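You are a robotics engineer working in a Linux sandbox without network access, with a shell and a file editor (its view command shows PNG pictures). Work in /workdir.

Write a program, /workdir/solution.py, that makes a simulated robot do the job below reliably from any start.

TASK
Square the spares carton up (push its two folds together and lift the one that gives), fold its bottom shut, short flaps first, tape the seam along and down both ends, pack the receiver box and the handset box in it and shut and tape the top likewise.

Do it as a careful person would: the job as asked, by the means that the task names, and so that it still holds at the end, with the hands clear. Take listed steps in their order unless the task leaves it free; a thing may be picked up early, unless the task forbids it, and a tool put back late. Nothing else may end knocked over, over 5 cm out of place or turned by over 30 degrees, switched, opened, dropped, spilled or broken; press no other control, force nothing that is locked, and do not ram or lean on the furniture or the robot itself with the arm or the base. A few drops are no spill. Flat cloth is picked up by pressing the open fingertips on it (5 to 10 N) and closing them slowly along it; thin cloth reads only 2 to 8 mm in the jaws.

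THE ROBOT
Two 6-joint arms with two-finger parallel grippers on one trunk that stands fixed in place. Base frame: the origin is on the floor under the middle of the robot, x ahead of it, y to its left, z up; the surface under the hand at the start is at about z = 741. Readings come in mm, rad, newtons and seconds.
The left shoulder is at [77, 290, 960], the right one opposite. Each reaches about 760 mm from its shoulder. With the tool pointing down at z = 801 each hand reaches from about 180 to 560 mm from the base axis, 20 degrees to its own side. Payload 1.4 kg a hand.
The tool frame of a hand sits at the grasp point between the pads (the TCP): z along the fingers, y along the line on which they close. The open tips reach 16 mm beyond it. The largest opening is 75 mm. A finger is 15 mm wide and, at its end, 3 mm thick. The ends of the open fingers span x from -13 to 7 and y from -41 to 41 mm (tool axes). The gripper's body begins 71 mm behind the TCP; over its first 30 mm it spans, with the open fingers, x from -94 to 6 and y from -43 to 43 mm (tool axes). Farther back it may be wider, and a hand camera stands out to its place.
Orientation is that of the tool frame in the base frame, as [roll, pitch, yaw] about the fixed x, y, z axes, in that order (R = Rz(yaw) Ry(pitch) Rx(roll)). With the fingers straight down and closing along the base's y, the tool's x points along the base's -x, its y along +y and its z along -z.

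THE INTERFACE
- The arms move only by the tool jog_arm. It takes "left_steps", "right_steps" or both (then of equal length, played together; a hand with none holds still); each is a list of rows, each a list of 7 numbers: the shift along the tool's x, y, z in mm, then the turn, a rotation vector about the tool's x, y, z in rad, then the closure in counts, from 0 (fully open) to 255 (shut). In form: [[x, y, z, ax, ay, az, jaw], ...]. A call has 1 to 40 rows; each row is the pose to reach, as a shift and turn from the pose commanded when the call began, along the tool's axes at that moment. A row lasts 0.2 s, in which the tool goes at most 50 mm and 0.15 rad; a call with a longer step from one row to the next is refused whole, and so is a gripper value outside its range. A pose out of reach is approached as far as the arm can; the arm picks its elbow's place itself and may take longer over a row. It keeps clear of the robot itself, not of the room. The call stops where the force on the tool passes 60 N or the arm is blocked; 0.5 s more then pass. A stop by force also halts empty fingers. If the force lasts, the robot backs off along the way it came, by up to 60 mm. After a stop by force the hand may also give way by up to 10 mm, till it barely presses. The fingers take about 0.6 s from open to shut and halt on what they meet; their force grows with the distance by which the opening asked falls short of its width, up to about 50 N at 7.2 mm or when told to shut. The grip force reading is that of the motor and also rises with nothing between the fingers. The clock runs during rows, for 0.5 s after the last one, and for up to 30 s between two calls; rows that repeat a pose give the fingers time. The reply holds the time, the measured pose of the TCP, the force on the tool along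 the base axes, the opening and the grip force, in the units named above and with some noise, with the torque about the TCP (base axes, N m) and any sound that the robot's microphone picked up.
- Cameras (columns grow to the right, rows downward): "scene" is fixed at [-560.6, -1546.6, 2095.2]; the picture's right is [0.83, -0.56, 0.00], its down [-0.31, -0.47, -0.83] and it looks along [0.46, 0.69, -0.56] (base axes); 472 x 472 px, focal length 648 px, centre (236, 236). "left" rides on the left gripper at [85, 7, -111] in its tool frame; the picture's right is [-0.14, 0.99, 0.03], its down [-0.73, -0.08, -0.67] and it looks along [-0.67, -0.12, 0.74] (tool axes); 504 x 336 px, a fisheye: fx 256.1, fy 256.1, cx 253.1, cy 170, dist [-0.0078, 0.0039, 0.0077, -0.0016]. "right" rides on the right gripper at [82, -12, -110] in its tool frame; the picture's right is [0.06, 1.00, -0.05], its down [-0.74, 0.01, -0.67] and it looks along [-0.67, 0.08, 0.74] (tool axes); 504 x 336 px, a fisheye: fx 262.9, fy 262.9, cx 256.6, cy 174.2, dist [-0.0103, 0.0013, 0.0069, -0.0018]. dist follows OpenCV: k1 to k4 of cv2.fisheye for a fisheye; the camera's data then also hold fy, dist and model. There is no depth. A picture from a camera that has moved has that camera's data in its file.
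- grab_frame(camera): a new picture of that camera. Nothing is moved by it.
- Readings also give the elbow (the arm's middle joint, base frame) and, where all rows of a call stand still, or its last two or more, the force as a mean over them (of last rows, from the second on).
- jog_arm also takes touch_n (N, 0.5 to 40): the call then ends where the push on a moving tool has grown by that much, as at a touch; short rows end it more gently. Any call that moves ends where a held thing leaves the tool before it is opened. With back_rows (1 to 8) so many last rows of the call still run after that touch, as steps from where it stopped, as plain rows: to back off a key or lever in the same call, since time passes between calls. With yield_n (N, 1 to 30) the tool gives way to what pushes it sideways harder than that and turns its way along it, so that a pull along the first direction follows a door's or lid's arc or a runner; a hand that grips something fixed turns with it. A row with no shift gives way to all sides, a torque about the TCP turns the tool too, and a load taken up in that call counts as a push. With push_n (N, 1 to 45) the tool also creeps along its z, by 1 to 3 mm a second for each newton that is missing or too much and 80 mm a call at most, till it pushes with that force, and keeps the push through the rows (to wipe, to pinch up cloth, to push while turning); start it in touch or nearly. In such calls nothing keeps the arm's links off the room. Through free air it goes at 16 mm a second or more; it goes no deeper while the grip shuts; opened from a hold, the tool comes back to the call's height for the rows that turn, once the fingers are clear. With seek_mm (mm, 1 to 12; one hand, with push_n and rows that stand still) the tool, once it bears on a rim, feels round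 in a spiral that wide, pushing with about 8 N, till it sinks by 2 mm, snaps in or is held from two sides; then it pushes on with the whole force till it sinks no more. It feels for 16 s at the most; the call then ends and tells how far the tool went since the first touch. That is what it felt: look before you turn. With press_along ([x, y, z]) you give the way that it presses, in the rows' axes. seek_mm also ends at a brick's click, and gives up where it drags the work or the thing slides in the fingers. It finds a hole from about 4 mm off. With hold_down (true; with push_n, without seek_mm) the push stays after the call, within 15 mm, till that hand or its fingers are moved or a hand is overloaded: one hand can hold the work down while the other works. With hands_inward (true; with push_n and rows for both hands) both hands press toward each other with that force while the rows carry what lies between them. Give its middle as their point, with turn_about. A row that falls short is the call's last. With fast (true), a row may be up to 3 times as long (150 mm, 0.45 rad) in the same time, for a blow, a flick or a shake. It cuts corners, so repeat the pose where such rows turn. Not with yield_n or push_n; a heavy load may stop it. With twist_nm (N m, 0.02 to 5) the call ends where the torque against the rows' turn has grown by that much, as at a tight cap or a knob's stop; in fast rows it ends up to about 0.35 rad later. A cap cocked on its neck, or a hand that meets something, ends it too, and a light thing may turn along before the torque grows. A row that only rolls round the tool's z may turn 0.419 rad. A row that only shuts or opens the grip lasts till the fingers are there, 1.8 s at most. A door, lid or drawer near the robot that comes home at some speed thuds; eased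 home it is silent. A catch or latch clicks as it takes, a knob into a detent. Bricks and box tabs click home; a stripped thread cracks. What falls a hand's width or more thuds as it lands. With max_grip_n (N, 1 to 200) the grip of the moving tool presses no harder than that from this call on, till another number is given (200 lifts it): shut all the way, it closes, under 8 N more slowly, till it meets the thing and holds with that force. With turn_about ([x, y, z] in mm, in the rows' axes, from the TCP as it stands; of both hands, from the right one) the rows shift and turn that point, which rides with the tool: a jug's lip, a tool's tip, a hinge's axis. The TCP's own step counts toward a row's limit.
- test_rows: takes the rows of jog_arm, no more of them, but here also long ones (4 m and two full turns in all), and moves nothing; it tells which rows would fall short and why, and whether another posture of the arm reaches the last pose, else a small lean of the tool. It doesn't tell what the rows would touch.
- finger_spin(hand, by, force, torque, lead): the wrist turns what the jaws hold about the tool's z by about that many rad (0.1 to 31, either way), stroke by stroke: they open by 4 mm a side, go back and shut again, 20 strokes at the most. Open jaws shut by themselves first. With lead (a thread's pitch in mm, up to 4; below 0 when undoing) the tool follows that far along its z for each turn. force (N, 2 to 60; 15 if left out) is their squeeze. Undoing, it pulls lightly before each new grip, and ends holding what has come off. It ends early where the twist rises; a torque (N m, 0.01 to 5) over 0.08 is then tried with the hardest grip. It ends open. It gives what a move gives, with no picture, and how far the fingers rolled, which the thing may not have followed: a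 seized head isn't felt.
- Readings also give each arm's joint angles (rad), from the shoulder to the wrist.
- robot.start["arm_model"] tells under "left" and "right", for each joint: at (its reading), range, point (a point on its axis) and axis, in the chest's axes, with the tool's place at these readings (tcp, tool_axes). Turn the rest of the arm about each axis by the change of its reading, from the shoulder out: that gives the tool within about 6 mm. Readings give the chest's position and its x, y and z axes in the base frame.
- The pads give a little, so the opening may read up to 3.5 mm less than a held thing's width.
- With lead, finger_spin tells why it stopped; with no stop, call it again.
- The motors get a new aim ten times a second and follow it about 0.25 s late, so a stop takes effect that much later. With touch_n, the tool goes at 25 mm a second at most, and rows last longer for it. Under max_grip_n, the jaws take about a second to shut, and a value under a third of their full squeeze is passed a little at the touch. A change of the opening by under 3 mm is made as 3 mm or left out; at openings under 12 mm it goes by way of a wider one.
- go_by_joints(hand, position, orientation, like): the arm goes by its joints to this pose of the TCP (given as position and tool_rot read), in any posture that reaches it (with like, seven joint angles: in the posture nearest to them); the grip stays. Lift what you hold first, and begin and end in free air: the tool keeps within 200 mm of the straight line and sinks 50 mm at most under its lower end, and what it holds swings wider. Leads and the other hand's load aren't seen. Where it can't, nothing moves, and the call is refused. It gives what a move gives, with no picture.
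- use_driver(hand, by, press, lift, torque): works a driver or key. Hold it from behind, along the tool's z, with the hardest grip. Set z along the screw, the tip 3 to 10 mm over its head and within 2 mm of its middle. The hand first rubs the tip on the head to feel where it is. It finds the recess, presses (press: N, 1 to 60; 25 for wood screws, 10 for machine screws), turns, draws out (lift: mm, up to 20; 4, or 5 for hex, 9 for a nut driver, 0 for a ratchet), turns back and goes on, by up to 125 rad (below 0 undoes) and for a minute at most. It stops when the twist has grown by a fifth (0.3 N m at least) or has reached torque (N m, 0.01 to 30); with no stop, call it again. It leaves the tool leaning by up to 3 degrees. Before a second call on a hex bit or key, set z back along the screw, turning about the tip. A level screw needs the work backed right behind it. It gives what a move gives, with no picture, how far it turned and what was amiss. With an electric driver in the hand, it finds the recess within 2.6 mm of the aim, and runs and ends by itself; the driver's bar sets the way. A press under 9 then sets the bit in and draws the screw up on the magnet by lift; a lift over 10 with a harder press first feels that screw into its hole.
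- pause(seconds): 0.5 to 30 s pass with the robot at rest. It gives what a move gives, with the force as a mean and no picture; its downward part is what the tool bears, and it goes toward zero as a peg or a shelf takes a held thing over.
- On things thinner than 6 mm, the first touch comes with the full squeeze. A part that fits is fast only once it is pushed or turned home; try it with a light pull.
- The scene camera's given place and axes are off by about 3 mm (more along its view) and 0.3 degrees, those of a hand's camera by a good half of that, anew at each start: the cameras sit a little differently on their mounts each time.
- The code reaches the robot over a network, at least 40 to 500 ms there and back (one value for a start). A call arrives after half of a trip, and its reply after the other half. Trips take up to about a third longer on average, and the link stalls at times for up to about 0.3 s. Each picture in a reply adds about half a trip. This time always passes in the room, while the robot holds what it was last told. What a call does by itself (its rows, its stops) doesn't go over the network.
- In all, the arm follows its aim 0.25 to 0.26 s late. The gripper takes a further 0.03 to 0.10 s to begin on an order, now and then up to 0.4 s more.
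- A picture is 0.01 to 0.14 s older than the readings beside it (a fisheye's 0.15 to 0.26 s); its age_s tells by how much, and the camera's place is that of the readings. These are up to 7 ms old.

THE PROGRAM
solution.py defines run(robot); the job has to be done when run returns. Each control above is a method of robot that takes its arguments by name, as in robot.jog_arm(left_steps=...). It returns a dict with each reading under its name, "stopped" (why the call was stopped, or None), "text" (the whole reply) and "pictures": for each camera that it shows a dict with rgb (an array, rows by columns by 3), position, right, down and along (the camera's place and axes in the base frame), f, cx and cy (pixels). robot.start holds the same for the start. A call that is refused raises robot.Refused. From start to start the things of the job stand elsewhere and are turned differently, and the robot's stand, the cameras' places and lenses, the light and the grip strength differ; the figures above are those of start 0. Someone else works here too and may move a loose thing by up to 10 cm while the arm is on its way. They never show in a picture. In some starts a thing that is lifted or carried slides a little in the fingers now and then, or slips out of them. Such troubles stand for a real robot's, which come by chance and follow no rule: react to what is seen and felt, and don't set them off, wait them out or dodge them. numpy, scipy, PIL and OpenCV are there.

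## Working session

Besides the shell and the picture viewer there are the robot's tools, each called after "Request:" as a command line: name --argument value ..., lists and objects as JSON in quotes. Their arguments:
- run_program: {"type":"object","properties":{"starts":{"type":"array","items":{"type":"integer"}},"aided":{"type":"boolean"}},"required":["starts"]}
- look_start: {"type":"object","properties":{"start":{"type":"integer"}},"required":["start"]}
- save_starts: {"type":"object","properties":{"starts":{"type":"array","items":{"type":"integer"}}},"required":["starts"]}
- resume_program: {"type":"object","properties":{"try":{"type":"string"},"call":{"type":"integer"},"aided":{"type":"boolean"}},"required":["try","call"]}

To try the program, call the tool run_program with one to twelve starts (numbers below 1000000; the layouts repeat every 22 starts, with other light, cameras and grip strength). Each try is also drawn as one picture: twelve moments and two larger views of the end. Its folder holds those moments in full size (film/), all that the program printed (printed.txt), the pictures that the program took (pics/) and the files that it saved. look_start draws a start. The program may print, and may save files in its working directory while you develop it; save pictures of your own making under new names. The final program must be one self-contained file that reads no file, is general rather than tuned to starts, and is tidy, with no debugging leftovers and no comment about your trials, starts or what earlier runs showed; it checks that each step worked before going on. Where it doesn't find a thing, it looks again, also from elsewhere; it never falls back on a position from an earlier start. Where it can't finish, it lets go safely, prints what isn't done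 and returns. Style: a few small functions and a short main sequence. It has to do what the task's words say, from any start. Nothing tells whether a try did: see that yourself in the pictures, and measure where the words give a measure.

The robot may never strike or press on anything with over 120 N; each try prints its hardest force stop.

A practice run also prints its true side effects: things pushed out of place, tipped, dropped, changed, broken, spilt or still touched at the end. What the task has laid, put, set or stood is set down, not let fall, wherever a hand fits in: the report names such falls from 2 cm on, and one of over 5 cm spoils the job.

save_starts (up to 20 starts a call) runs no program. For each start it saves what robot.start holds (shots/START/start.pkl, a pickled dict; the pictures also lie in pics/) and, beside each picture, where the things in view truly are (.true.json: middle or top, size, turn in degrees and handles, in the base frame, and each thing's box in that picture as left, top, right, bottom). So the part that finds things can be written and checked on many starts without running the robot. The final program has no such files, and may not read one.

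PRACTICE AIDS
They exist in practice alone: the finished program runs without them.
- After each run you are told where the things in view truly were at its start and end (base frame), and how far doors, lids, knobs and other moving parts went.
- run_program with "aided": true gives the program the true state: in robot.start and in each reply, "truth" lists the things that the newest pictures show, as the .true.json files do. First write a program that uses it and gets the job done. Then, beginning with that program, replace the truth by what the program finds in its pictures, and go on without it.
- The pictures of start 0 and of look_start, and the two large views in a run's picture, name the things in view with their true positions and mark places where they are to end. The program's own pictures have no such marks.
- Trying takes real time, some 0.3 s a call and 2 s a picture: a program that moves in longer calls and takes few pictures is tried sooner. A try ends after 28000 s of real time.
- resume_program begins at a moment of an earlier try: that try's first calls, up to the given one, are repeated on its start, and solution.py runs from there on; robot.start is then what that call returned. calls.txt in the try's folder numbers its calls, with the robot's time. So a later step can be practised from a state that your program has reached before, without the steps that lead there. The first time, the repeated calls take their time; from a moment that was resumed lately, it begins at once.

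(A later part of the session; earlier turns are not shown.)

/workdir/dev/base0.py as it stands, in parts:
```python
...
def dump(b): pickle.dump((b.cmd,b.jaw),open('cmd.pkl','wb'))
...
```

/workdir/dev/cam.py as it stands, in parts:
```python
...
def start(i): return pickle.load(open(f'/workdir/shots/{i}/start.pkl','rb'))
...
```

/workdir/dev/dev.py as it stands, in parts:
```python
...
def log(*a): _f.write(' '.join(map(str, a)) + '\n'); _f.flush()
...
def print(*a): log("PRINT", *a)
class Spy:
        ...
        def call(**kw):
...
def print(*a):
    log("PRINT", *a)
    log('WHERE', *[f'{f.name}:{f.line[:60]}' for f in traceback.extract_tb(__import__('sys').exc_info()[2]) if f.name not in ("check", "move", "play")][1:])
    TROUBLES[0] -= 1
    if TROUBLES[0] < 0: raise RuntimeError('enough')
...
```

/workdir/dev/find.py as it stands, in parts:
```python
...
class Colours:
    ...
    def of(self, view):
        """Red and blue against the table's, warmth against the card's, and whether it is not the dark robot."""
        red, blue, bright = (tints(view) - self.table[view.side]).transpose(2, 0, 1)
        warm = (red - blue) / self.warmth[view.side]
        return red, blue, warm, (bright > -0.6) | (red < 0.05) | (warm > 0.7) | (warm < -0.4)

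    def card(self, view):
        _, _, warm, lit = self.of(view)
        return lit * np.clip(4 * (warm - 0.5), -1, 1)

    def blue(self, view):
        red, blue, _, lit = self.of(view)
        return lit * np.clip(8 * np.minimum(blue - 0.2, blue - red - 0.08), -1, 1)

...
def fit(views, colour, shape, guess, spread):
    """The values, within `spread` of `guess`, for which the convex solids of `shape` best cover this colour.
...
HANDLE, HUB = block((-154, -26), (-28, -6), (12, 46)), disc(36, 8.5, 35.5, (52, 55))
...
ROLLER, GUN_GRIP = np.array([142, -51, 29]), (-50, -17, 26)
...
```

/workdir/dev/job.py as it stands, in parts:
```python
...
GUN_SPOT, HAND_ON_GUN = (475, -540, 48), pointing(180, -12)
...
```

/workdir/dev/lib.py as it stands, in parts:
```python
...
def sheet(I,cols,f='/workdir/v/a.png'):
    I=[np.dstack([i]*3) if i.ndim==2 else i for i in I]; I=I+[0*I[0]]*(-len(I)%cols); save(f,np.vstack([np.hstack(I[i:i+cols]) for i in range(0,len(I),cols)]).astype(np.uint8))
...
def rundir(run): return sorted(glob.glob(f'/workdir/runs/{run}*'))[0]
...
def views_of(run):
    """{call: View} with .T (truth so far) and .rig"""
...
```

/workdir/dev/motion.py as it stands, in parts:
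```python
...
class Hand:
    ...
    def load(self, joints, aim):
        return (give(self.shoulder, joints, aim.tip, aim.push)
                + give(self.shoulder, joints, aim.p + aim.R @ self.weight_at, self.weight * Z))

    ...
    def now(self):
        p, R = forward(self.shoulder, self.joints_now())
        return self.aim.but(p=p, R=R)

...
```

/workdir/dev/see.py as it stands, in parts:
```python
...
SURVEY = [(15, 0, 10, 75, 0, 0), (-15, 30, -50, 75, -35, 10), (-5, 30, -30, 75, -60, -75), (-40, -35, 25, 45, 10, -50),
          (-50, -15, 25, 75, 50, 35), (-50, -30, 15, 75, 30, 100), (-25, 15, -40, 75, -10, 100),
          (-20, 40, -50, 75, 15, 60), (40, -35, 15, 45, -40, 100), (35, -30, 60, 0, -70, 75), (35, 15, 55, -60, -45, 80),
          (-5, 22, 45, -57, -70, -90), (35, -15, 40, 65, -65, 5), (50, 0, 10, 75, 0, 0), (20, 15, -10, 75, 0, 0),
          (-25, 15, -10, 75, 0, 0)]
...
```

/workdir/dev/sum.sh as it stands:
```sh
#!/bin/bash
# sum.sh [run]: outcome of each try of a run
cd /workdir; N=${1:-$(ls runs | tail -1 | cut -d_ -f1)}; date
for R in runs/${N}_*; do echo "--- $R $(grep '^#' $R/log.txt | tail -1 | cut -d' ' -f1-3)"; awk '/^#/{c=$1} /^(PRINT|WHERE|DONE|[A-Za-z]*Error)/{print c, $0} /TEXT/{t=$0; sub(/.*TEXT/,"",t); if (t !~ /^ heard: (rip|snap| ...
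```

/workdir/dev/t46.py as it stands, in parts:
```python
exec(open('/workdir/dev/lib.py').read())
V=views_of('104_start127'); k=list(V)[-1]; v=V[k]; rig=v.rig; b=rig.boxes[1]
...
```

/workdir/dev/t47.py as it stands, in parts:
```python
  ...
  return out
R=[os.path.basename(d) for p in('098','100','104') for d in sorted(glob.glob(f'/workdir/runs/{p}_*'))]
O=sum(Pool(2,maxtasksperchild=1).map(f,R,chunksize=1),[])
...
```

Request:
run_program --starts '[122,124,127,129,109,113]' --aided true

```text
start 122: the program ran to its end; ended at 1346 s after 437 calls; force stops 0; side effects: none; picture: runs/105_start122/film.png
truly, at the start (base frame, mm): receiver box middle [343.0, 121.0, 747.0], turned 98.0 degrees; spares carton inside top [483.0, -78.0, 804.0], turned -111.0 degrees; handset box middle [472.0, 122.0, 745.0], turned 85.0 degrees; spares carton back bottom flap middle [393.0, -194.0, 741.0], turned to 0.0 degrees (shut 90.0, open 0.0); spares carton right bottom flap middle [386.0, -223.0, 735.0], turned to -0.0 degrees (shut 90.0, open 0.0); spares carton back wall middle [474.0, -225.0, 741.0], turned to 178.0 degrees (shut 90.0, open 0.0); spares carton right wall middle [463.0, -253.0, 735.0], turned to 2.0 degrees (shut 90.0, open 0.0); spares carton front bottom flap middle [444.0, -63.0, 732.0], turned to 0.0 degrees (shut 90.0, open 0.0); spares carton left bottom flap middle [459.0, -37.0, 738.0], turned to 0.0 degrees (shut 90.0, open 0.0); spares carton back top flap middle [554.0, -256.0, 741.0], turned to 0.0 degrees (shut 90.0, open 0.0); spares carton right top flap middle [539.0, -283.0, 735.0], turned to -0.0 degrees (shut 90.0, open 0.0); spares carton left wall middle [535.0, -67.0, 738.0], turned to 2.0 degrees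 (shut 90.0, open 0.0); spares carton front top flap middle [605.0, -126.0, 732.0], turned to 0.0 degrees (shut 90.0, open 0.0); spares carton left top flap middle [612.0, -97.0, 738.0], turned to 0.0 degrees (shut 90.0, open 0.0); blue tape gun middle [518.0, -531.0, 759.0], turned 52.0 degrees
truly, at the end (base frame, mm): spares carton middle [505.0, -32.0, 783.0], turned -38.0 degrees; blue tape gun middle [522.0, -530.0, 759.0], turned 54.0 degrees
truly, parts that move: spares carton back bottom flap turns from 90 (shut) to 0 (open) degrees: 0 at the start, 0 to 90.4 on the way, 90 at the end; spares carton right bottom flap turns from 90 (shut) to 0 (open) degrees: -0 at the start, -0 to 153.4 on the way, 89.7 at the end; spares carton back wall turns from 90 (shut) to 0 (open) degrees: 178 at the start, 45 to 178 on the way, 92.5 at the end; spares carton right wall turns from 90 (shut) to 0 (open) degrees: 2 at the start, 2 to 135 on the way, 87.5 at the end; spares carton front bottom flap turns from 90 (shut) to 0 (open) degrees: 0 at the start, -0.9 to 90.4 on the way, 90 at the end; spares carton left bottom flap turns from 90 (shut) to 0 (open) degrees: 0 at the start, 0 to 153 on the way, 89.7 at the end; spares carton back top flap turns from 90 (shut) to 0 (open) degrees: 0 at the start, -11.5 to 90.4 on the way, 90.3 at the end; spares carton right top flap turns from 90 (shut) to 0 (open) degrees: -0 at the start, -63.7 to 143.5 on the way, 90 at the end

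start 124: the program ran to its end; ended at 1587 s after 576 calls; force stops 0; side effects: none; picture: runs/105_start124/film.png
truly, at the start (base frame, mm): spares carton middle [425.0, -78.0, 734.0], turned -108.0 degrees; receiver box middle [475.0, 101.0, 751.0], turned -59.0 degrees; spares carton inside top [383.0, -64.0, 806.0], turned -108.0 degrees; handset box middle [638.0, 96.0, 748.0], turned -160.0 degrees; spares carton back bottom flap middle [300.0, -185.0, 743.0], turned to 0.0 degrees (shut 90.0, open 0.0); spares carton front bottom flap middle [343.0, -51.0, 734.0], turned to 0.0 degrees (shut 90.0, open 0.0); spares carton left bottom flap middle [356.0, -24.0, 740.0], turned to 0.0 degrees (shut 90.0, open 0.0); spares carton right bottom flap middle [295.0, -215.0, 736.0], turned to -0.0 degrees (shut 90.0, open 0.0); spares carton back wall middle [383.0, -211.0, 743.0], turned to 178.0 degrees (shut 90.0, open 0.0); spares carton left wall middle [434.0, -49.0, 740.0], turned to 2.0 degrees (shut 90.0, open 0.0); spares carton right wall middle [373.0, -240.0, 736.0], turned to 2.0 degrees (shut 90.0, open 0.0); spares carton back top flap middle [465.0, -237.0, 743.0], turned to 0.0 degrees (shut 90.0, open 0.0); spares carton front top flap middle [507.0, -104.0, 734.0], turned to 0.0 degrees (shut 90.0, open 0.0); spares carton left top flap middle [513.0, -74.0, 740.0], turned to 0.0 degrees (shut 90.0, open 0.0)
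truly, at the end (base frame, mm): spares carton middle [507.0, -34.0, 785.0], turned -40.0 degrees; blue tape gun middle [480.0, -536.0, 761.0], turned 45.0 degrees
truly, parts that move: spares carton back bottom flap turns from 90 (shut) to 0 (open) degrees: 0 at the start, 0 to 90.6 on the way, 90 at the end; spares carton front bottom flap turns from 90 (shut) to 0 (open) degrees: 0 at the start, -0.5 to 90.7 on the way, 90.1 at the end; spares carton left bottom flap turns from 90 (shut) to 0 (open) degrees: 0 at the start, 0 to 153.6 on the way, 89.8 at the end; spares carton right bottom flap turns from 90 (shut) to 0 (open) degrees: -0 at the start, -0 to 153.3 on the way, 89.7 at the end; spares carton back wall turns from 90 (shut) to 0 (open) degrees: 178 at the start, 45 to 178 on the way, 89.4 at the end; spares carton left wall turns from 90 (shut) to 0 (open) degrees: 2 at the start, 2 to 135 on the way, 90.6 at the end; spares carton right wall turns from 90 (shut) to 0 (open) degrees: 2 at the start, 2 to 135 on the way, 90.6 at the end; spares carton back top flap turns from 90 (shut) to 0 (open) degrees: 0 at the start, -11.1 to 90.5 on the way, 90.4 at the end

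start 127: the program ran to its end; ended at 1183 s after 437 calls; force stops 0; side effects: none; picture: runs/105_start127/film.png
truly, at the start (base frame, mm): spares carton middle [468.0, -112.0, 748.0], turned -122.0 degrees; receiver box middle [656.0, 91.0, 764.0], turned 177.0 degrees; spares carton inside top [430.0, -89.0, 820.0], turned -122.0 degrees; handset box middle [401.0, 180.0, 761.0], turned 81.0 degrees; spares carton back bottom flap middle [321.0, -186.0, 757.0], turned to 0.0 degrees (shut 90.0, open 0.0); spares carton right bottom flap middle [308.0, -213.0, 750.0], turned to -0.0 degrees (shut 90.0, open 0.0); spares carton back wall middle [394.0, -231.0, 757.0], turned to 178.0 degrees (shut 90.0, open 0.0); spares carton right wall middle [378.0, -257.0, 750.0], turned to 2.0 degrees (shut 90.0, open 0.0); spares carton front bottom flap middle [394.0, -67.0, 748.0], turned to 0.0 degrees (shut 90.0, open 0.0); spares carton left bottom flap middle [413.0, -43.0, 754.0], turned to 0.0 degrees (shut 90.0, open 0.0); spares carton back top flap middle [467.0, -277.0, 757.0], turned to 0.0 degrees (shut 90.0, open 0.0); spares carton right top flap middle [448.0, -300.0, 750.0], turned to -0.0 degrees (shut 90.0, open 0.0); spares carton left wall middle [483.0, -87.0, 754.0], turned to 2.0 degrees (shut 90.0, open 0.0); spares carton front top flap middle [541.0, -158.0, 748.0], turned to 0.0 degrees (shut 90.0, open 0.0); spares carton left top flap middle [554.0, -130.0, 754.0], turned to 0.0 degrees (shut 90.0, open 0.0)
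truly, at the end (base frame, mm): spares carton middle [510.0, -37.0, 799.0], turned -35.0 degrees; blue tape gun middle [502.0, -536.0, 775.0], turned 78.0 degrees
truly, parts that move: spares carton back bottom flap turns from 90 (shut) to 0 (open) degrees: 0 at the start, 0 to 90.4 on the way, 90 at the end; spares carton right bottom flap turns from 90 (shut) to 0 (open) degrees: -0 at the start, -0 to 155.5 on the way, 89.7 at the end; spares carton back wall turns from 90 (shut) to 0 (open) degrees: 178 at the start, 45 to 178 on the way, 91.9 at the end; spares carton right wall turns from 90 (shut) to 0 (open) degrees: 2 at the start, 2 to 135 on the way, 88.1 at the end; spares carton front bottom flap turns from 90 (shut) to 0 (open) degrees: 0 at the start, -0.8 to 90.4 on the way, 90.1 at the end; spares carton left bottom flap turns from 90 (shut) to 0 (open) degrees: 0 at the start, 0 to 153.5 on the way, 89.7 at the end; spares carton back top flap turns from 90 (shut) to 0 (open) degrees: 0 at the start, -11.9 to 90.4 on the way, 90.3 at the end; spares carton right top flap turns from 90 (shut) to 0 (open) degrees: -0 at the start, -75.1 to 141.2 on the way, 90.4 at the end

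start 129: the program ran to its end; ended at 1494 s after 601 calls; force stops 0; side effects: none; picture: runs/105_start129/film.png
truly, at the start (base frame, mm): spares carton middle [430.0, 17.0, 743.0], turned -74.0 degrees; receiver box middle [424.0, 266.0, 758.0], turned -47.0 degrees; spares carton inside top [387.0, 5.0, 814.0], turned -74.0 degrees; handset box middle [661.0, 218.0, 755.0], turned 143.0 degrees; spares carton front bottom flap middle [347.0, -6.0, 743.0], turned to 0.0 degrees (shut 90.0, open 0.0); spares carton left bottom flap middle [343.0, 24.0, 749.0], turned to 0.0 degrees (shut 90.0, open 0.0); spares carton back bottom flap middle [385.0, -141.0, 751.0], turned to 0.0 degrees (shut 90.0, open 0.0); spares carton right bottom flap middle [397.0, -169.0, 745.0], turned to -0.0 degrees (shut 90.0, open 0.0); spares carton left wall middle [422.0, 46.0, 749.0], turned to 2.0 degrees (shut 90.0, open 0.0); spares carton back wall middle [468.0, -118.0, 751.0], turned to 178.0 degrees (shut 90.0, open 0.0); spares carton left top flap middle [501.0, 68.0, 749.0], turned to 0.0 degrees (shut 90.0, open 0.0); spares carton right wall middle [476.0, -147.0, 745.0], turned to 2.0 degrees (shut 90.0, open 0.0); spares carton front top flap middle [513.0, 41.0, 743.0], turned to 0.0 degrees (shut 90.0, open 0.0); spares carton back top flap middle [551.0, -94.0, 751.0], turned to 0.0 degrees (shut 90.0, open 0.0); blue tape gun middle [503.0, -358.0, 770.0], turned 2.0 degrees
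truly, at the end (base frame, mm): spares carton middle [502.0, -26.0, 793.0], turned -38.0 degrees; blue tape gun middle [505.0, -358.0, 770.0], turned 2.0 degrees; spares carton back wall middle [419.0, -143.0, 793.0], turned to 92.8 degrees (shut 90.0, open 0.0); spares carton back top flap middle [441.0, -115.0, 844.0], turned to 90.3 degrees (shut 90.0, open 0.0); spares carton right top flap middle [512.0, -127.0, 840.0], turned to 90.1 degrees (shut 90.0, open 0.0); spares carton right wall middle [541.0, -147.0, 793.0], turned to 87.2 degrees (shut 90.0, open 0.0); spares carton front top flap middle [480.0, -54.0, 844.0], turned to 90.3 degrees (shut 90.0, open 0.0); spares carton left top flap middle [409.0, -43.0, 839.0], turned to 91.9 degrees (shut 90.0, open 0.0); spares carton left wall middle [380.0, -22.0, 793.0], turned to 87.2 degrees (shut 90.0, open 0.0)
truly, parts that move: spares carton front bottom flap turns from 90 (shut) to 0 (open) degrees: 0 at the start, -0.8 to 90.4 on the way, 90 at the end; spares carton left bottom flap turns from 90 (shut) to 0 (open) degrees: 0 at the start, 0 to 152.7 on the way, 89.7 at the end; spares carton back bottom flap turns from 90 (shut) to 0 (open) degrees: 0 at the start, 0 to 90.4 on the way, 90 at the end; spares carton right bottom flap turns from 90 (shut) to 0 (open) degrees: -0 at the start, -0 to 152 on the way, 89.7 at the end; spares carton left wall turns from 90 (shut) to 0 (open) degrees: 2 at the start, 2 to 135 on the way, 87.2 at the end; spares carton back wall turns from 90 (shut) to 0 (open) degrees: 178 at the start, 45 to 178 on the way, 92.8 at the end; spares carton left top flap turns from 90 (shut) to 0 (open) degrees: 0 at the start, -75.8 to 152.1 on the way, 91.9 at the end;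 spares carton right wall turns from 90 (shut) to 0 (open) degrees: 2 at the start, 2 to 135 on the way, 87.2 at the end

start 109: the program ran to its end; ended at 1347 s after 508 calls; force stops 0; side effects: none; picture: runs/105_start109/film.png
truly, at the start (base frame, mm): spares carton middle [469.0, -154.0, 746.0], turned -85.0 degrees; receiver box middle [401.0, 78.0, 762.0], turned -115.0 degrees; spares carton inside top [424.0, -158.0, 817.0], turned -85.0 degrees; handset box middle [555.0, 38.0, 759.0], turned 174.0 degrees; spares carton back bottom flap middle [395.0, -301.0, 754.0], turned to 0.0 degrees (shut 90.0, open 0.0); spares carton back wall middle [481.0, -294.0, 754.0], turned to 178.0 degrees (shut 90.0, open 0.0); spares carton front bottom flap middle [383.0, -162.0, 746.0], turned to 0.0 degrees (shut 90.0, open 0.0); spares carton left bottom flap middle [384.0, -132.0, 752.0], turned to 0.0 degrees (shut 90.0, open 0.0); spares carton left wall middle [466.0, -124.0, 752.0], turned to 2.0 degrees (shut 90.0, open 0.0); spares carton back top flap middle [567.0, -286.0, 754.0], turned to 0.0 degrees (shut 90.0, open 0.0); spares carton front top flap middle [555.0, -147.0, 746.0], turned to 0.0 degrees (shut 90.0, open 0.0); spares carton left top flap middle [548.0, -117.0, 752.0], turned to 0.0 degrees (shut 90.0, open 0.0); blue tape gun middle [459.0, -598.0, 773.0], turned 51.0 degrees
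truly, at the end (base frame, mm): spares carton middle [514.0, -42.0, 796.0], turned -35.0 degrees; blue tape gun middle [458.0, -605.0, 773.0], turned 51.0 degrees
truly, parts that move: spares carton back bottom flap turns from 90 (shut) to 0 (open) degrees: 0 at the start, 0 to 90.5 on the way, 90.2 at the end; spares carton back wall turns from 90 (shut) to 0 (open) degrees: 178 at the start, 45 to 178 on the way, 91.7 at the end; spares carton front bottom flap turns from 90 (shut) to 0 (open) degrees: 0 at the start, -0.9 to 90.4 on the way, 90 at the end; spares carton left bottom flap turns from 90 (shut) to 0 (open) degrees: 0 at the start, 0 to 148.3 on the way, 89.7 at the end; spares carton left wall turns from 90 (shut) to 0 (open) degrees: 2 at the start, 2 to 135 on the way, 88.3 at the end; spares carton back top flap turns from 90 (shut) to 0 (open) degrees: 0 at the start, -12.7 to 90.5 on the way, 90.4 at the end; spares carton front top flap turns from 90 (shut) to 0 (open) degrees: 0 at the start, -9.3 to 90.5 on the way, 90.5 at the end; spares carton left top flap turns from 90 (shut) to 0 (open) degrees: 0 at the start, -75.9 to 156.5 on the way, 94.6 at the end

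start 113: the program ran to its end; ended at 1522 s after 634 calls; force stops 0; side effects: none; picture: runs/105_start113/film.png
truly, at the start (base frame, mm): spares carton middle [496.0, -247.0, 746.0], turned -101.0 degrees; receiver box middle [484.0, -4.0, 762.0], turned -72.0 degrees; spares carton inside top [452.0, -238.0, 818.0], turned -101.0 degrees; handset box middle [613.0, 5.0, 759.0], turned 144.0 degrees; spares carton back bottom flap middle [385.0, -368.0, 755.0], turned to 0.0 degrees (shut 90.0, open 0.0); spares carton front bottom flap middle [411.0, -231.0, 746.0], turned to 0.0 degrees (shut 90.0, open 0.0); spares carton right bottom flap middle [384.0, -398.0, 748.0], turned to -0.0 degrees (shut 90.0, open 0.0); spares carton left bottom flap middle [421.0, -202.0, 752.0], turned to 0.0 degrees (shut 90.0, open 0.0); spares carton back wall middle [470.0, -384.0, 755.0], turned to 178.0 degrees (shut 90.0, open 0.0); spares carton left wall middle [502.0, -217.0, 752.0], turned to 2.0 degrees (shut 90.0, open 0.0); spares carton back top flap middle [555.0, -400.0, 755.0], turned to 0.0 degrees (shut 90.0, open 0.0); spares carton left top flap middle [583.0, -233.0, 752.0], turned to 0.0 degrees (shut 90.0, open 0.0); spares carton front top flap middle [581.0, -263.0, 746.0], turned to 0.0 degrees (shut 90.0, open 0.0)
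truly, at the end (base frame, mm): spares carton middle [506.0, -31.0, 797.0], turned -35.0 degrees; blue tape gun middle [594.0, -672.0, 773.0], turned -16.0 degrees
truly, parts that move: spares carton back bottom flap turns from 90 (shut) to 0 (open) degrees: 0 at the start, 0 to 90.5 on the way, 90 at the end; spares carton front bottom flap turns from 90 (shut) to 0 (open) degrees: 0 at the start, -1.6 to 90.5 on the way, 90.1 at the end; spares carton right bottom flap turns from 90 (shut) to 0 (open) degrees: -0 at the start, -0 to 156 on the way, 89.7 at the end; spares carton left bottom flap turns from 90 (shut) to 0 (open) degrees: 0 at the start, 0 to 159.7 on the way, 89.8 at the end; spares carton back wall turns from 90 (shut) to 0 (open) degrees: 178 at the start, 45 to 178 on the way, 92.1 at the end; spares carton left wall turns from 90 (shut) to 0 (open) degrees: 2 at the start, 2 to 135 on the way, 87.9 at the end; spares carton back top flap turns from 90 (shut) to 0 (open) degrees: 0 at the start, -12.2 to 90.5 on the way, 90.4 at the end; spares carton left top flap turns from 90 (shut) to 0 (open) degrees: 0 at the start, -67.9 to 161 on the way, 97.5 at the end
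```

```bash
cd /workdir && dev/sum.sh 105 | grep -v "stops so far: [0-9]*, the hardest at [0-9]* N$" | cut -c1-170; for r in runs/105_*; do echo $r $(grep -h "SEAT" $r/log.txt | sed 's/ *SEAT//' | tr -s ' ' | tr '\n' ' '); done
```

```text
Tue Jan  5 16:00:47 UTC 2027
--- runs/105_start109 #506 release 1346
#316 lay_in  stopped in row 5 (left hand): the held thing left the tool; the commanded pose is now the measured one
#318 PRINT Trouble: a move was stopped.
#318 WHERE pack:lay_in(rig, box, 2 * before - 1) lay_in:rig.move({left: left.aim.shifted(210 * Z)})
#506 DONE 481 MB
--- runs/105_start113 #632 release 1522
#55 PRINT Trouble: the fingers do not get round the receiver box.
#55 WHERE park:carry(rig, rig.left, box, free_spot(rig, box, near)) carry:take(rig, hand, thing, lambda: aims()[0]) take:check(hand.off() < 15, f"the fingers do not get r
#113 PRINT Trouble: the fingers do not get round the receiver box.
#113 WHERE park:carry(rig, rig.left, box, free_spot(rig, box, near)) carry:take(rig, hand, thing, lambda: aims()[0]) take:check(hand.off() < 15, f"the fingers do not get 
#171 PRINT Trouble: the fingers do not get round the receiver box.
#171 WHERE park:carry(rig, rig.left, box, free_spot(rig, box, near)) carry:take(rig, hand, thing, lambda: aims()[0]) take:check(hand.off() < 15, f"the fingers do not get 
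#479 lay_in  the left forearm leant on something, up to 7 N
#632 DONE 478 MB
--- runs/105_start122 #435 release 1345
#435 DONE 385 MB
--- runs/105_start124 #574 release 1586
#55 PRINT Trouble: the fingers do not get round the receiver box.
#55 WHERE park:carry(rig, rig.left, box, free_spot(rig, box, near)) carry:take(rig, hand, thing, lambda: aims()[0]) take:check(hand.off() < 15, f"the fingers do not get r
#460 PRINT Trouble: the tape gun has slipped in the fingers.
#460 WHERE tape:lay_tape(rig, top, seat) lay_tape:check(np.linalg.norm(slip) < 3.2, "the tape gun has slipped 
#574 DONE 534 MB
--- runs/105_start127 #435 release 1182
#435 DONE 388 MB
--- runs/105_start129 #599 release 1493
#203 PRINT Trouble: the tape gun has slipped in the fingers.
#203 WHERE tape:lay_tape(rig, top, seat) lay_tape:check(np.linalg.norm(slip) < 3.2, "the tape gun has slipped 
#473 PRINT Trouble: the tape gun sits badly in the fingers.
#473 WHERE tape:lay_tape(rig, top, seat) lay_tape:slip = seat_of_gun(rig) - seat seat_of_gun:r = _rih(rig); log('   SEAT', r); return r seat_of_gun:check(clarity > 0.6 an
#599 DONE 540 MB
runs/105_start109 [-3.3 -1.1 4.5] [-3.6 -0.6 4.3] [ 2.8 -1.6 3.3] [ 2.8 -1. 2.7]
runs/105_start113 [-2.3 -1. 4.9] [-2. 0. 4.8] [ 0.3 -0.8 6.9] [-0.2 -0.4 7.1]
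runs/105_start122 [-2.8 -0.7 4.6] [-3.7 -0.1 3. ] [-1.1 -0.1 6.2] [-1.1 -1. 8.7]
runs/105_start124 [-2.8 -0.7 3.7] [-2.8 -0.3 4. ] [-2.7 -0.3 2.2] [-0.4 0.9 -3.1] [ 0.1 -1.3 2.6] [-0.1 -0.6 2.4]
runs/105_start127 [-1.7 -1. 5.3] [-1.9 0.1 3.4] [-1.2 -0.5 5.1] [-1.8 0.3 4. ]
runs/105_start129 [-2.7 -0.4 0.6] [-0.1 0.8 -5. ] [-0.3 -0.3 0.9] [-0.6 -0.2 1.2] [-3.8 -0.2 2.4] WHERE tape:lay_tape(rig, top, seat) lay_tape:slip = seat_of_gun(rig) - seat seat_of_gun:r = _rih(rig); log('', r); return r seat_of_gun:check(clarity > 0.6 and (abs(seat) < (20, 5, 13)).all(), "th [-1.9 0.7 1.8] [-1.8 0.8 0.8]
```

```bash
cd /workdir && cat dev/show.sh; dev/show.sh 105_start113 51 57 | cut -c1-220;  dev/show.sh 105_start113 108 115 | cut -c1-220; dev/show.sh 105_start113 166 173 | cut -c1-220; dev/show.sh 105_start113 224 232 | cut -c1-220; dev/show.sh 105_start113 474 484 | cut -c1-220
```

```text
#!/bin/bash
# show.sh run_prefix from to : log lines of these calls
cd /workdir; R=$(ls -d runs/$1* | head -1); awk -v a=$2 -v b=$3 '/^Traceback/{exit} /^#/{n=substr($1,2)+0} n>=a&&n<=b' $R/log.txt | sed 's/\. / /g; s/\.\]/]/g; s/  */ /g; s/\[ /[/g; s/, /,/g' | python3 -c "
import sys
old=set()
for l in sys.stdin:
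    w=l.split()
    if l[0]==' ' and w and not w[0].isupper():
        n=[x for x in w if x not in old]; old=set(w)
        if n: print('   ',*n)
    else: print(l.rstrip()[:200])"
#51 carry 105 R [298 -351 1051] e [0 2 1] w0
#52 take 108 L [464 75 890] e [1 -2 3] w75
 SEEN receiver box [484.6 2.1] 105.8 err [0.6 6.1] -2.2 clarity 0.94
 SIZES [113 54.6]
#54 take 110 L [474 15 879] e [-1 -1 2] w75
#55 take 112 L [485 2 766] e [-3 3 36] w75 f [3 -1 -11]
PRINT Trouble: the fingers do not get round the receiver box.
WHERE park:carry(rig,rig.left,box,free_spot(rig,box,near)) carry:take(rig,hand,thing,lambda: aims()[0]) take:check(hand.off() < 15,f"the fingers do not get round the {t
#57 let_go 114 L [481 5 802] e [-1 0 8] w75 f [1 -1 -3]
#109 carry 203 R [298 -351 1051] e [-2 0 0] w0
#110 take 208 L [464 74 890] e [-1 -1 2] w74
 SEEN receiver box [485.2 2.1] 105.9 err [1.2 6.1] -2.1 clarity 0.94
 SIZES [112.2 54.3]
#112 take 210 L [475 15 879] e [1 1 2] w74
#113 take 212 L [485 2 766] e [-4 4 37] w74 f [4 -2 -11]
    spa[496,-247,746]y-101t0 rec[485,-4,762]y-72t0 han[613,5,759]y144t0
PRINT Trouble: the fingers do not get round the receiver box.
WHERE park:carry(rig,rig.left,box,free_spot(rig,box,near)) carry:take(rig,hand,thing,lambda: aims()[0]) take:check(hand.off() < 15,f"the fingers do not get round the {t
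#115 let_go 214 L [481 6 803] e [0 1 3] w74
#167 carry 304 R [298 -351 1051] e [-1 0 2] w0
#168 take 309 L [465 74 890] e [1 -2 0] w75
 SEEN receiver box [485.5 1.8] 105.9 err [0.5 5.8] -2.1 clarity 0.94
 SIZES [112.1 54.4]
#170 take 310 L [475 15 879] e [-1 2 1] w75
#171 take 313 L [486 2 766] e [-2 4 37] w75 f [4 -2 -11]
    spa[496,-247,746]y-101t0 rec[485,-5,762]y-72t0 han[613,5,759]y144t0
PRINT Trouble: the fingers do not get round the receiver box.
WHERE park:carry(rig,rig.left,box,free_spot(rig,box,near)) carry:take(rig,hand,thing,lambda: aims()[0]) take:check(hand.off() < 15,f"the fingers do not get round the {t
#173 let_go 314 L [483 6 803] e [2 -1 6] w75
#225 carry 404 R [298 -351 1051] e [-3 1 0] w0
#226 take 408 L [465 74 890] e [1 0 2] w75
 SEEN receiver box [486.3 1.6] 106.2 err [1.3 6.6] -1.8 clarity 0.94
 SIZES [112.1 54.2]
#228 take 410 L [478 31 876] e [0 3 0] w75
#229 take 413 L [486 2 766] e [2 -1 2] w75
#230 take 416 L [486 2 766] e [1 -2 2] w54
    spa[496,-247,746]y-101t0 rec[492,-3,762]y-72t0 han[613,5,759]y144t0
#231 carry 417 L [486 2 836] e [0 -1 0] w54
    rec[492,-3,829]y-72t1
#232 put 420 L [515 325 836] e [2 3 0] w54
    rec[503,325,829]y2t4
#475 lay_in 1076 L [469 -4 982] e [1 0 5] w54
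    lB=94 lT=-33 lW=87 rB=92 rT=-39 rW=87 spa[536,12,797]y-86t90 rec[478,-8,972]y-87t16 han[664,313,759]y-177t0
#476 lay_in 1079 L [469 -4 842] e [-1 0 5] w54
    rec[477,-6,832]y-86t4
#477 lay_in 1081 L [425 -6 830] e [-2 1 4] w54
    spa[528,13,797]y-85t90 rec[429,-7,819]y-87t10
#478 lay_in 1082 L [425 -6 781] e [1 -2 12] w54 f [0 -1 -4]
    rB=91 spa[531,10,797]y-87t90 rec[436,-10,776]y-86t11
#479 lay_in 1084 L [425 -6 781] e [0 -1 3] w62 TEXT the left forearm leant on something,up to 7 N
    rec[435,-11,770]y-86t0
#480 lay_in 1089 L [469 -4 982] e [-1 2 -2] w62
    spa[530,13,797]y-85t90 rec[435,-10,770]y-84t0
#481 see_carton 1096 L [430 207 1281] e [2 1 -3] w0 R [429 -174 1277] e [-1 1 2] w0
 SEEN carton [462.8 5.7] -87.0 err [3.8 1.2] -1.5 clarity 0.96
```

```bash
cd /workdir && dev/show.sh 105_start129 459 475 | cut -c1-180; dev/show.sh 105_start124 52 56 | cut -c1-150;  dev/show.sh 105_start124 110 115 | cut -c1-150; python3 - <<'E'
import re
for r in ('122','124','129'):
    L=[l.split() for l in open(f'/workdir/runs/103_start{r}/calls.txt')]
    s=''.join('g' if l[-1]=='grab_frame' else 'j' if l[-1]=='jog_arm' else 'o' for l in L if len(l)==4)
    print(r,re.sub(r'(j{1,2}gg){10,}',lambda m:f' [SURVEY {m.start()}-{m.end()}] ',s))
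E
```

```text
#460 see_carton 1173 L [446 186 1280] e [2 -1 -4] w0 f [-3 2 0] R [446 -197 1278] e [-1 1 2] w0
 SEEN carton [470.9 -94.1] -36.9 err [2.9 -2.1] 0.6 clarity 0.96
#463 take 1180 R [473 -587 916] e [1 1 1] w75
    spa[509,-33,793]y-37t90 rec[455,-127,765]y-40t0 han[507,-67,762]y143t0 blu[479,-553,770]y48t0
 SEEN tape gun [485.6 -554.5] 49.3 err [6.6 -1.5] 1.3 clarity 0.96
#465 take 1182 R [454 -618 881] e [-1 0 2] w75
#466 take 1184 R [466 -603 768] e [2 0 1] w75
#467 take 1186 R [466 -603 768] e [1 1 0] w22
    blu[480,-553,770]y48t0
 SEAT [-3.8 -0.2 2.4]
#469 tape 1190 R [406 -543 958] e [0 4 -3] w22
    bT=45 rT=88 rW=87 blu[413,-493,915]y50t22
#470 see_carton 1192 L [446 186 1280] e [2 -1 -4] w0 f [-3 2 0]
 SEEN carton [469.5 -92.9] -37.2 err [1.5 -0.9] 0.3 clarity 0.94
#472 lay_tape 1199 L [422 -57 931] e [1 0 -3] w72 R [589 -184 886] e [-5 -2 -6] w22
    fT=46 lT=92 lW=87 blu[665,-193,1023]y70t112
#473 lay_tape 1206 L [422 -57 846] e [-2 0 3] w36 f [1 -1 -20]
    bT=90 fT=90 rT=90 spa[509,-32,793]y-38t90 rec[455,-126,765]y-40t0 blu[664,-193,1022]y70t112
PRINT Trouble: the tape gun sits badly in the fingers.
WHERE tape:lay_tape(rig,top,seat) lay_tape:slip = seat_of_gun(rig) - seat seat_of_gun:r = _rih(rig); log(' SEAT',r); return r seat_of_gun:check(clarity > 0.6 and (abs(seat) < (20,5
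#52 take 125 L [447 129 901] e [1 -1 2] w75
 SEEN receiver box [469.6 95.7] 124.4 err [-5.4 -5.3] 3.4 clarity 0.94
 SIZES [119.3 57.3]
#54 take 127 L [470 96 871] e [0 0 1] w75
#55 take 130 L [470 96 756] e [3 1 26] w75 f [1 0 -9]
    spa[425,-78,734]y-108t0 rec[482,158,751]y-60t0 han[638,96,748]y-160t0 blu[472,-540,761]y44t0
PRINT Trouble: the fingers do not get round the receiver box.
WHERE park:carry(rig,rig.left,box,free_spot(rig,box,near)) carry:take(rig,hand,thing,lambda: aims()[0]) take:check(hand.off() < 15,f"the fingers do no
#110 take 247 L [452 187 901] e [4 -1 3] w75
 SEEN receiver box [472.9 154.6] 123.2 err [-9.1 -3.4] 3.2 clarity 0.94
 SIZES [118.4 57 ]
#112 take 249 L [473 155 871] e [3 -2 3] w75
#113 take 252 L [473 155 756] e [0 -2 1] w75
#114 take 255 L [473 155 756] e [-1 -1 -2] w56
#115 carry 256 L [473 155 826] e [-1 0 -1] w56
    spa[425,-78,734]y-108t0 rec[481,159,819]y-60t1 han[638,96,748]y-160t0 blu[472,-540,761]y44t0
122 oo [SURVEY 2-50] jjgjjjjjjjjgjjgjjjjjjjjgjggjjjggjjgjjjjjjjjgjggjggjggjjjjjjjjjjjjjjjjjjggjggjjjjjjjjggjggjjjjjjjjjjjjjjjjjjggjjjjjjjjjjjjjggjjjjjjjjjjjjjggjggjgjjjgjjjjjjjj [SURVEY 206-261] jgjjjgjjjjjjjj [SURVEY 275-330] jgjjjgjjjjjjjj [SURVEY 344-399] jgjjjgjjgjjgjjjjjjjjjjjjjjjjjjjjjjggggjggjjjggjggjjjjjjjjggjggjjjjjjjjggjggjggjjjjggjggggjgjjjjjgjjjjjjjggggjggggjgjjjjjgjjjjjjjggggjggjjjjggjjjjjjjjjjjjjjjjjjggjjjjjjjjjjjjjggjjjjjjjjjjjjjggjggjgjjjgjjgjjgjjjjjjjj [SURVEY 613-668] jgjjjgjjgjjgjjjjjjjjjjjjjjjjjjjjjjggggjjgjjjjjjjjg
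124 oo [SURVEY 2-50] jjgjjjjjjjjgjjgjjjjj [SURVEY 70-119] jjgjjjjjjjjgjggjjjggjjgjjjjjjjjgjggjggjggjjjjjjjjjjjjjjjjjjggjggjjjjjjjjggjggjjjjjjjjjjjjjjjjjjggjjjjjjjjjjjjjggjjjjjjjjjjjjjggjggjgjjjgjjgjjgjjjjjjjj [SURVEY 269-318] jjgjjjjjjjjgjggjggjgjjjgjjgjjgjjjjjjjj [SURVEY 356-405] jjgjjjjjjjjgjggjggjgjjjgjjgjjgjjjjjjjjjjjjjjjjjjjjjjggggjggjjjggjjjggjggjjjjjjjjggjggjjjjjjjjggjggjggjjjjggjggggjgjjjjjgjjjjjjjggggjggggjgjjjjjgjjjjjjjggggjggjjjjggjjjjjjjjjjjjjjjjjjggjjjjjjjjjjjjjggjjjjjjjjjjjjjggjggjgjjjgjjgjjgjjjjjjjjjjjjjjjjjjjjjjgggg
129 oo [SURVEY 2-50] jjgjjjjjjjjgjjgjjjjjjjjgjggjjjggjjgjjjjjjjjgjggjggjggjjjjjjjjjjjjjjjjjjggjggjjjjjjjjggjggjjjjjjjjjjjjjjjjjjggjjjjjjjjjjjjjggjjjjjjjjjjjjjggjggjgjjjgjjgjjgjjjjjoojjj [SURVEY 214-263] jjgjjjjjjgjjgjjjjjjjjgjggjggjgjjjgjjgjjgjjjjjjjj [SURVEY 311-366] jgjjjgjjgjjgjjjjjjjjjjjjjjjjjjjjjjggggjggjjjggjggjjjjjjjjggjggjjjjjjjjggjggjggjjjjggjggggjgjjjjjgjjjjjjjggggjggggjgjjjjjgjjjjjjjggggjggjjjjggjjjjjjjjjjjjjjjjjjggjjjjjjjjjjjjjggjjjjjjjjjjjjjggjggjgjjjgjjgjjgjjjjjjjj [SURVEY 580-629] jjgjjjjjjjjgjggjggjgjjjgjjgjjgjjjjjjjjjjjjjjjjjjjjjjggggjjgjjjjjjjjg
```

```bash
cd /workdir && cat > dev/pic.py <<'E'
"""pic.py run call...: sheet of the pictures taken at these calls"""
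import sys,glob,cv2,numpy as np
def pics(run):
    d=sorted(glob.glob(f'/workdir/runs/{run}*'))[0]
    calls=[int(l.split()[0]) for l in open(d+'/calls.txt') if l.split()[-1]=='grab_frame']
    F=sorted(glob.glob(d+'/pics/*.png'),key=lambda f:int(f.split('/')[-1].split('_')[0]))
    return dict(zip(calls,F[-len(calls):]))
if __name__=='__main__':
    P=pics(sys.argv[1]); K=[min(P,key=lambda k:abs(k-int(n))) for n in sys.argv[2:]]; print(K,[P[k].split('/')[-1] for k in K])
    I=[cv2.resize(cv2.imread(P[k]),(504,336)) for k in K]; I+=[0*I[0]]*(-len(I)%3)
    cv2.imwrite('/workdir/v/a.png',np.vstack([np.hstack(I[i:i+3]) for i in range(0,len(I),3)]))
E
python3 dev/pic.py 103_start122 202 206 275 344 405 411
```

```text
[198, 209, 278, 347, 405, 411] ['240_right.png', '252_left.png', '325_left.png', '397_left.png', '458_right.png', '464_right.png']
```

View /workdir/v/a.png

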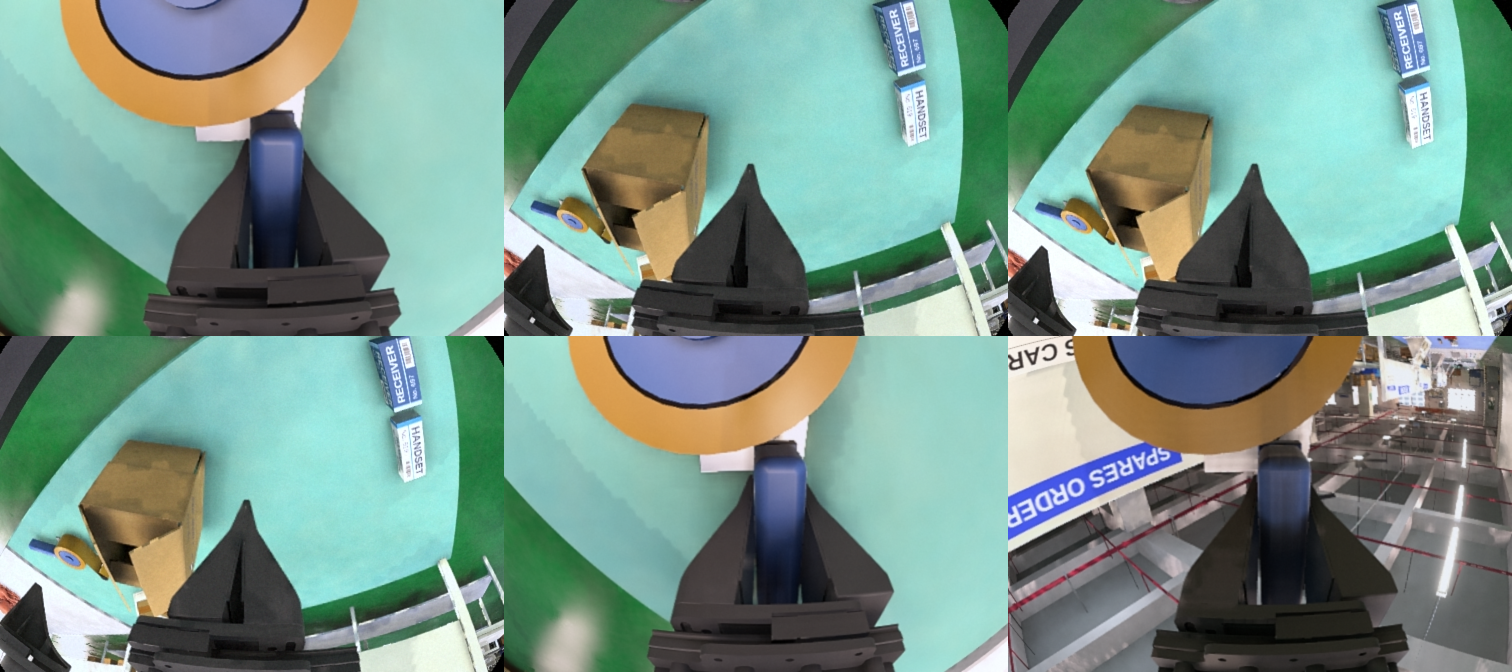

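```bash
cd /workdir && cat > dev/t48.py <<'E'
exec(open('/workdir/dev/lib.py').read())
import re
from multiprocessing import Pool
def f(s):
  out=[]
  try:
    L=open(rundir(s)+'/log.txt').read().split('\n'); V=views_of(s); n=None; prev=None
    for l in L:
        m=re.match(r'#(\d+) (\w+).* R .* w2\d',l)
        if m and m[2] in('take','lay_tape') and int(m[1])+1 in V and V[int(m[1])+1].side=='right':
            v=V[int(m[1])+1]; rig=v.rig; aim=rig.right.now(); T=v.T.get('blue tape gun'); C=rig.colours; del v.rig,v.T,v.grid
            out.append((s,int(m[1])+1,m[2],v,aim,C,T))
  except Exception as e: print(s,repr(e))
  return out
R=[os.path.basename(d) for p in('094','095','097','098','100','105') for d in sorted(glob.glob(f'/workdir/runs/{p}_*'))]
O=sum(Pool(2,maxtasksperchild=1).map(f,R,chunksize=1),[])
pickle.dump(O,open('/workdir/v/seats.pk','wb')); print(len(O))
E
time python3 dev/t48.py; cat > dev/t49.py <<'E'
exec(open('/workdir/dev/lib.py').read())
from multiprocessing import Pool
O=pickle.load(open('/workdir/v/seats.pk','rb')); hub=HUB-GUN_GRIP
def cool(C,t): return lambda v: np.clip(4*(t-C.of(v)[2]),-1,1)
def f(o):
    s,n,who,v,aim,C,T=o; r=[]
    for col in (C.blue,lambda v:-C.card(v),cool(C,.5),cool(C,.2),cool(C,.9)):
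        seat,c=fit([v],col,lambda *off:[aim.p+(hub+off)@HAND_ON_GUN@aim.R.T],(0,0,0),(25,6,15)); r.append([*seat,100*c])
    return r
A=np.array(Pool(2).map(f,O)); first=np.array([o[2]=='take' for o in O])
print('first mean\n',A[first].mean(0),'\nsd\n',A[first].std(0),'\nlow clarity\n',np.sort(A[:,:,3],0)[:10].T)
P=[i for i in range(1,len(O)) if first[i-1] and not first[i] and O[i][1]-O[i-1][1]<9]
D=np.array([np.linalg.norm((A[i]-A[i-1])[:,:3],axis=1) for i in P]); tilt=np.array([O[i][6]['tilt'] for i in P])
for i,d,t in sorted(zip(P,D,tilt),key=lambda x:-x[1][0])[:30]: print(O[i][0],O[i][1],t,d)
print(np.median(D,0),np.percentile(tilt,[5,25,50,75]))
g=lambda a:(127+127*np.clip(a,-1,1)); I=[]
for i in np.argsort(A[:,0,3])[:3]:
    s,n,who,v,aim,C,T=O[i]; print(s,n,A[i].ravel()); I+=[v.rgb,g(C.blue(v)),g(cool(C,.5)(v))]
sheet(I,3)
E
python3 dev/t49.py
```

```text
118
first mean
 [[-1.8 -0.5  4.3 92.1]
 [-1.9 -0.5  4.3 92.7]
 [-2.1 -0.7  4.8 92.9]
 [-2.  -0.6  4.5 92.9]
 [-2.3 -0.9  5.3 92.3]] 
sd
 [[1.2 0.6 1.9 2.1]
 [1.3 0.5 1.8 1.2]
 [1.3 0.6 1.9 1.1]
 [1.3 0.6 1.9 1.1]
 [1.3 0.5 1.8 1.7]] 
low clarity
 [[83.1 83.4 83.7 86.  87.9 88.3 89.  89.1 89.2 89.6]
 [88.7 89.4 89.4 89.5 90.3 90.5 90.6 90.7 90.9 91.1]
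 [88.5 90.  90.1 90.2 90.2 90.9 90.9 91.  91.1 91.1]
 [88.6 89.8 89.9 89.9 90.8 90.8 91.  91.1 91.2 91.2]
 [83.  85.8 89.  89.  89.1 89.2 89.4 89.5 89.5 89.8]]
real	0m49.728s
user	1m15.598s
sys	0m16.079s
numpy/_core/fromnumeric.py:3860: RuntimeWarning: Mean of empty slice.
  return _methods._mean(a, axis=axis, dtype=dtype,
numpy/_core/_methods.py:144: RuntimeWarning: invalid value encountered in scalar divide
  ret = ret.dtype.type(ret / rcount)
Traceback (most recent call last):
  File "/workdir/dev/t49.py", line 15, in <module>
    print(np.median(D,0),np.percentile(tilt,[5,25,50,75]))
                         ~~~~~~~~~~~~~^^^^^^^^^^^^^^^^^^^
IndexError: index -1 is out of bounds for axis 0 with size 0
```

View /workdir/v/a.png

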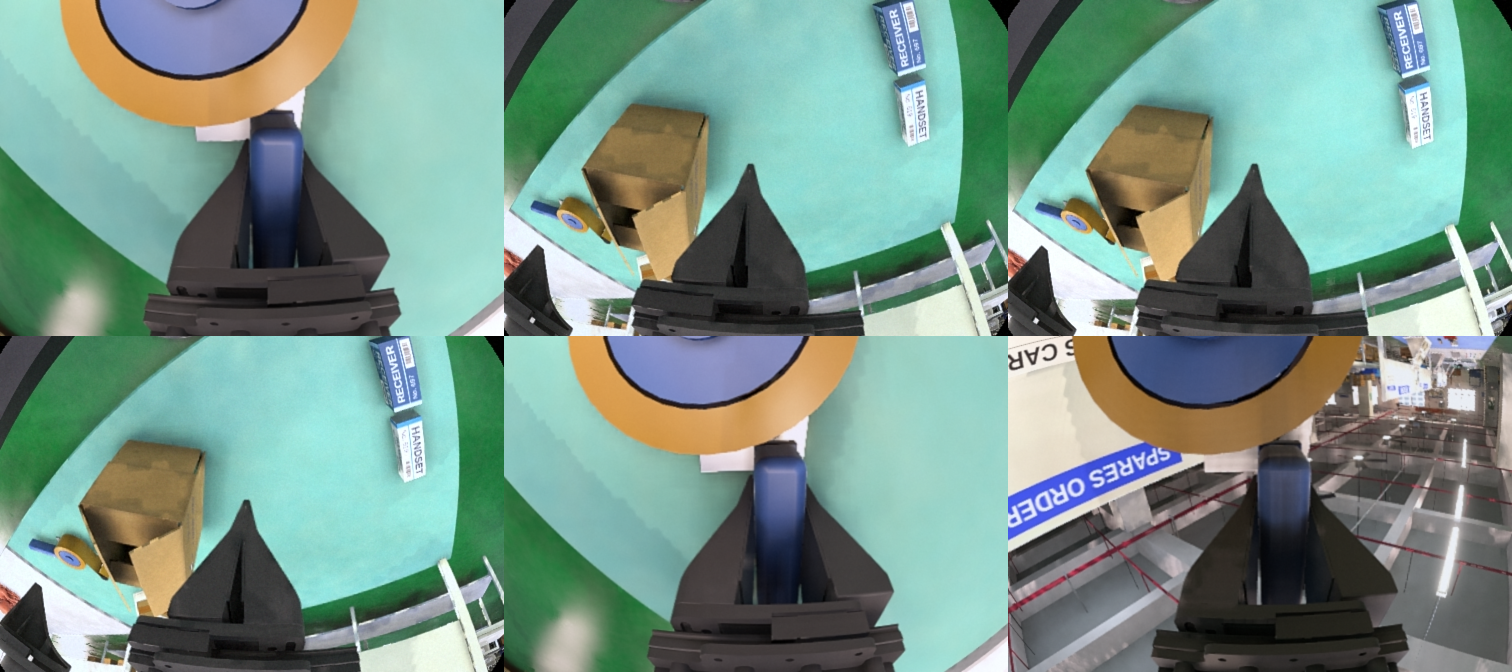

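```bash
cd /workdir && sed -i "s/m=re.match(r'#(\\\\d+) (\\\\w+).\* R .\* w2\\\\d',l)/m=re.match(r'#(\\\\d+) (take).* R .* w2\\\\d',l) or re.match(r'#(\\\\d+) (lay_tape)',l)/" dev/t48.py && grep -n "re.match" dev/t48.py && python3 dev/t48.py && python3 - <<'E'
s=open('/workdir/dev/t49.py').read()
s=s.replace("def cool(","""import copy; sys.path.insert(0,'/workdir/dev'); from pic import pics
Q=pics('103_start122')
for n in (198,267,336,405):
    o=list(copy.deepcopy([o for o in O if o[0]=='105_start122'][0])); o[0],o[1]='103_122',n; o[3].rgb=cv2.imread(Q[n])[...,::-1].copy(); O.append(o)
def cool(""").replace('[:30]','[:22]')
open('/workdir/dev/t49.py','w').write(s)
E
python3 dev/t49.py 2>&1 | tail -50
```

```text
9:        m=re.match(r'#(\d+) (take).* R .* w2\d',l) or re.match(r'#(\d+) (lay_tape)',l)
236
first mean
 [[-1.8 -0.3  4.  91.6]
 [-1.9 -0.6  4.4 92.7]
 [-2.2 -0.7  4.9 92.9]
 [-2.  -0.6  4.5 92.9]
 [-2.4 -0.9  5.4 92.3]] 
sd
 [[1.2 1.1 2.5 3.1]
 [1.3 0.5 1.8 1.2]
 [1.3 0.6 1.9 1.1]
 [1.3 0.6 1.9 1.1]
 [1.3 0.5 1.8 1.7]] 
low clarity
 [[53.3 56.1 66.6 77.9 78.2 78.3 83.1 83.4 83.7 84. ]
 [53.3 56.  66.7 88.3 88.5 88.7 89.  89.4 89.4 89.5]
 [54.4 57.1 67.1 88.2 88.5 88.6 89.2 90.  90.1 90.1]
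 [53.6 56.3 66.  88.3 88.6 88.6 88.9 89.8 89.9 89.9]
 [-7.5 -4.2 -3.6 -3.  -2.9 -2.4 -1.4 -1.   4.6  5.4]]
095_start76 425 100 [21.7 21.7 22.3 21.9 23.7]
097_start97 404 109 [19.3 19.6 20.2 19.5 26. ]
105_start129 474 112 [18.2 18.1 18.6 18.1 24.9]
098_start103 398 93 [8.2 8.2 8.6 8.6 8.6]
097_start92 280 94 [7.3 7.3 8.4 8.7 5.6]
105_start129 204 96 [6.3 5.4 6.  6.6 6.5]
094_start21 478 94 [6.1 6.  5.9 6.1 6. ]
105_start124 461 95 [5.9 5.6 6.9 6.7 7.4]
094_start73 204 95 [5.7 5.7 6.1 5.8 5.8]
095_start79 424 95 [5.7 5.7 5.8 5.5 5.6]
097_start97 492 95 [5.7 6.  4.9 5.2 5.4]
097_start94 572 94 [5.1 5.4 5.1 5.3 5.1]
097_start92 204 95 [4.8 4.1 4.1 4.1 5.9]
095_start87 469 94 [4.4 4.3 4.4 4.4 4.6]
094_start73 479 93 [3.5 4.  3.5 3.9 5. ]
097_start107 290 92 [3.4 2.7 2.6 1.6 1.2]
097_start107 214 92 [3.3 1.6 0.8 2.9 2.3]
098_start93 215 93 [3.1 3.1 3.1 3.1 3.1]
097_start92 361 90 [3.  3.3 3.2 2.2 2.2]
105_start122 398 92 [2.6 0.7 2.7 2.1 1.8]
097_start96 410 90 [2.4 1.  0.9 0.3 3.8]
095_start25 205 92 [2.4 0.9 0.9 0.9 0.8]
[1.1 1.  0.9 1.  1. ] [90. 91. 91. 92.]
095_start76 425 [  0.5  -0.2 -15.   53.3   0.5  -0.2 -15.   53.3   0.2  -0.2 -15.   54.4   0.1   0.1 -15.   53.6 -25.    6.   15.    5.4]
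105_start129 474 [  1.5  -1.  -15.   56.1   1.5  -1.  -15.   56.    1.2  -0.7 -14.9  57.1   1.5  -1.  -15.   56.3 -25.    6.   15.   -1. ]
097_start97 404 [  6.7  -0.6 -15.   66.6   6.7  -0.7 -15.   66.7   6.6  -0.6 -15.   67.1   6.7  -0.6 -15.   66.  -25.    6.   15.   -3. ]
```

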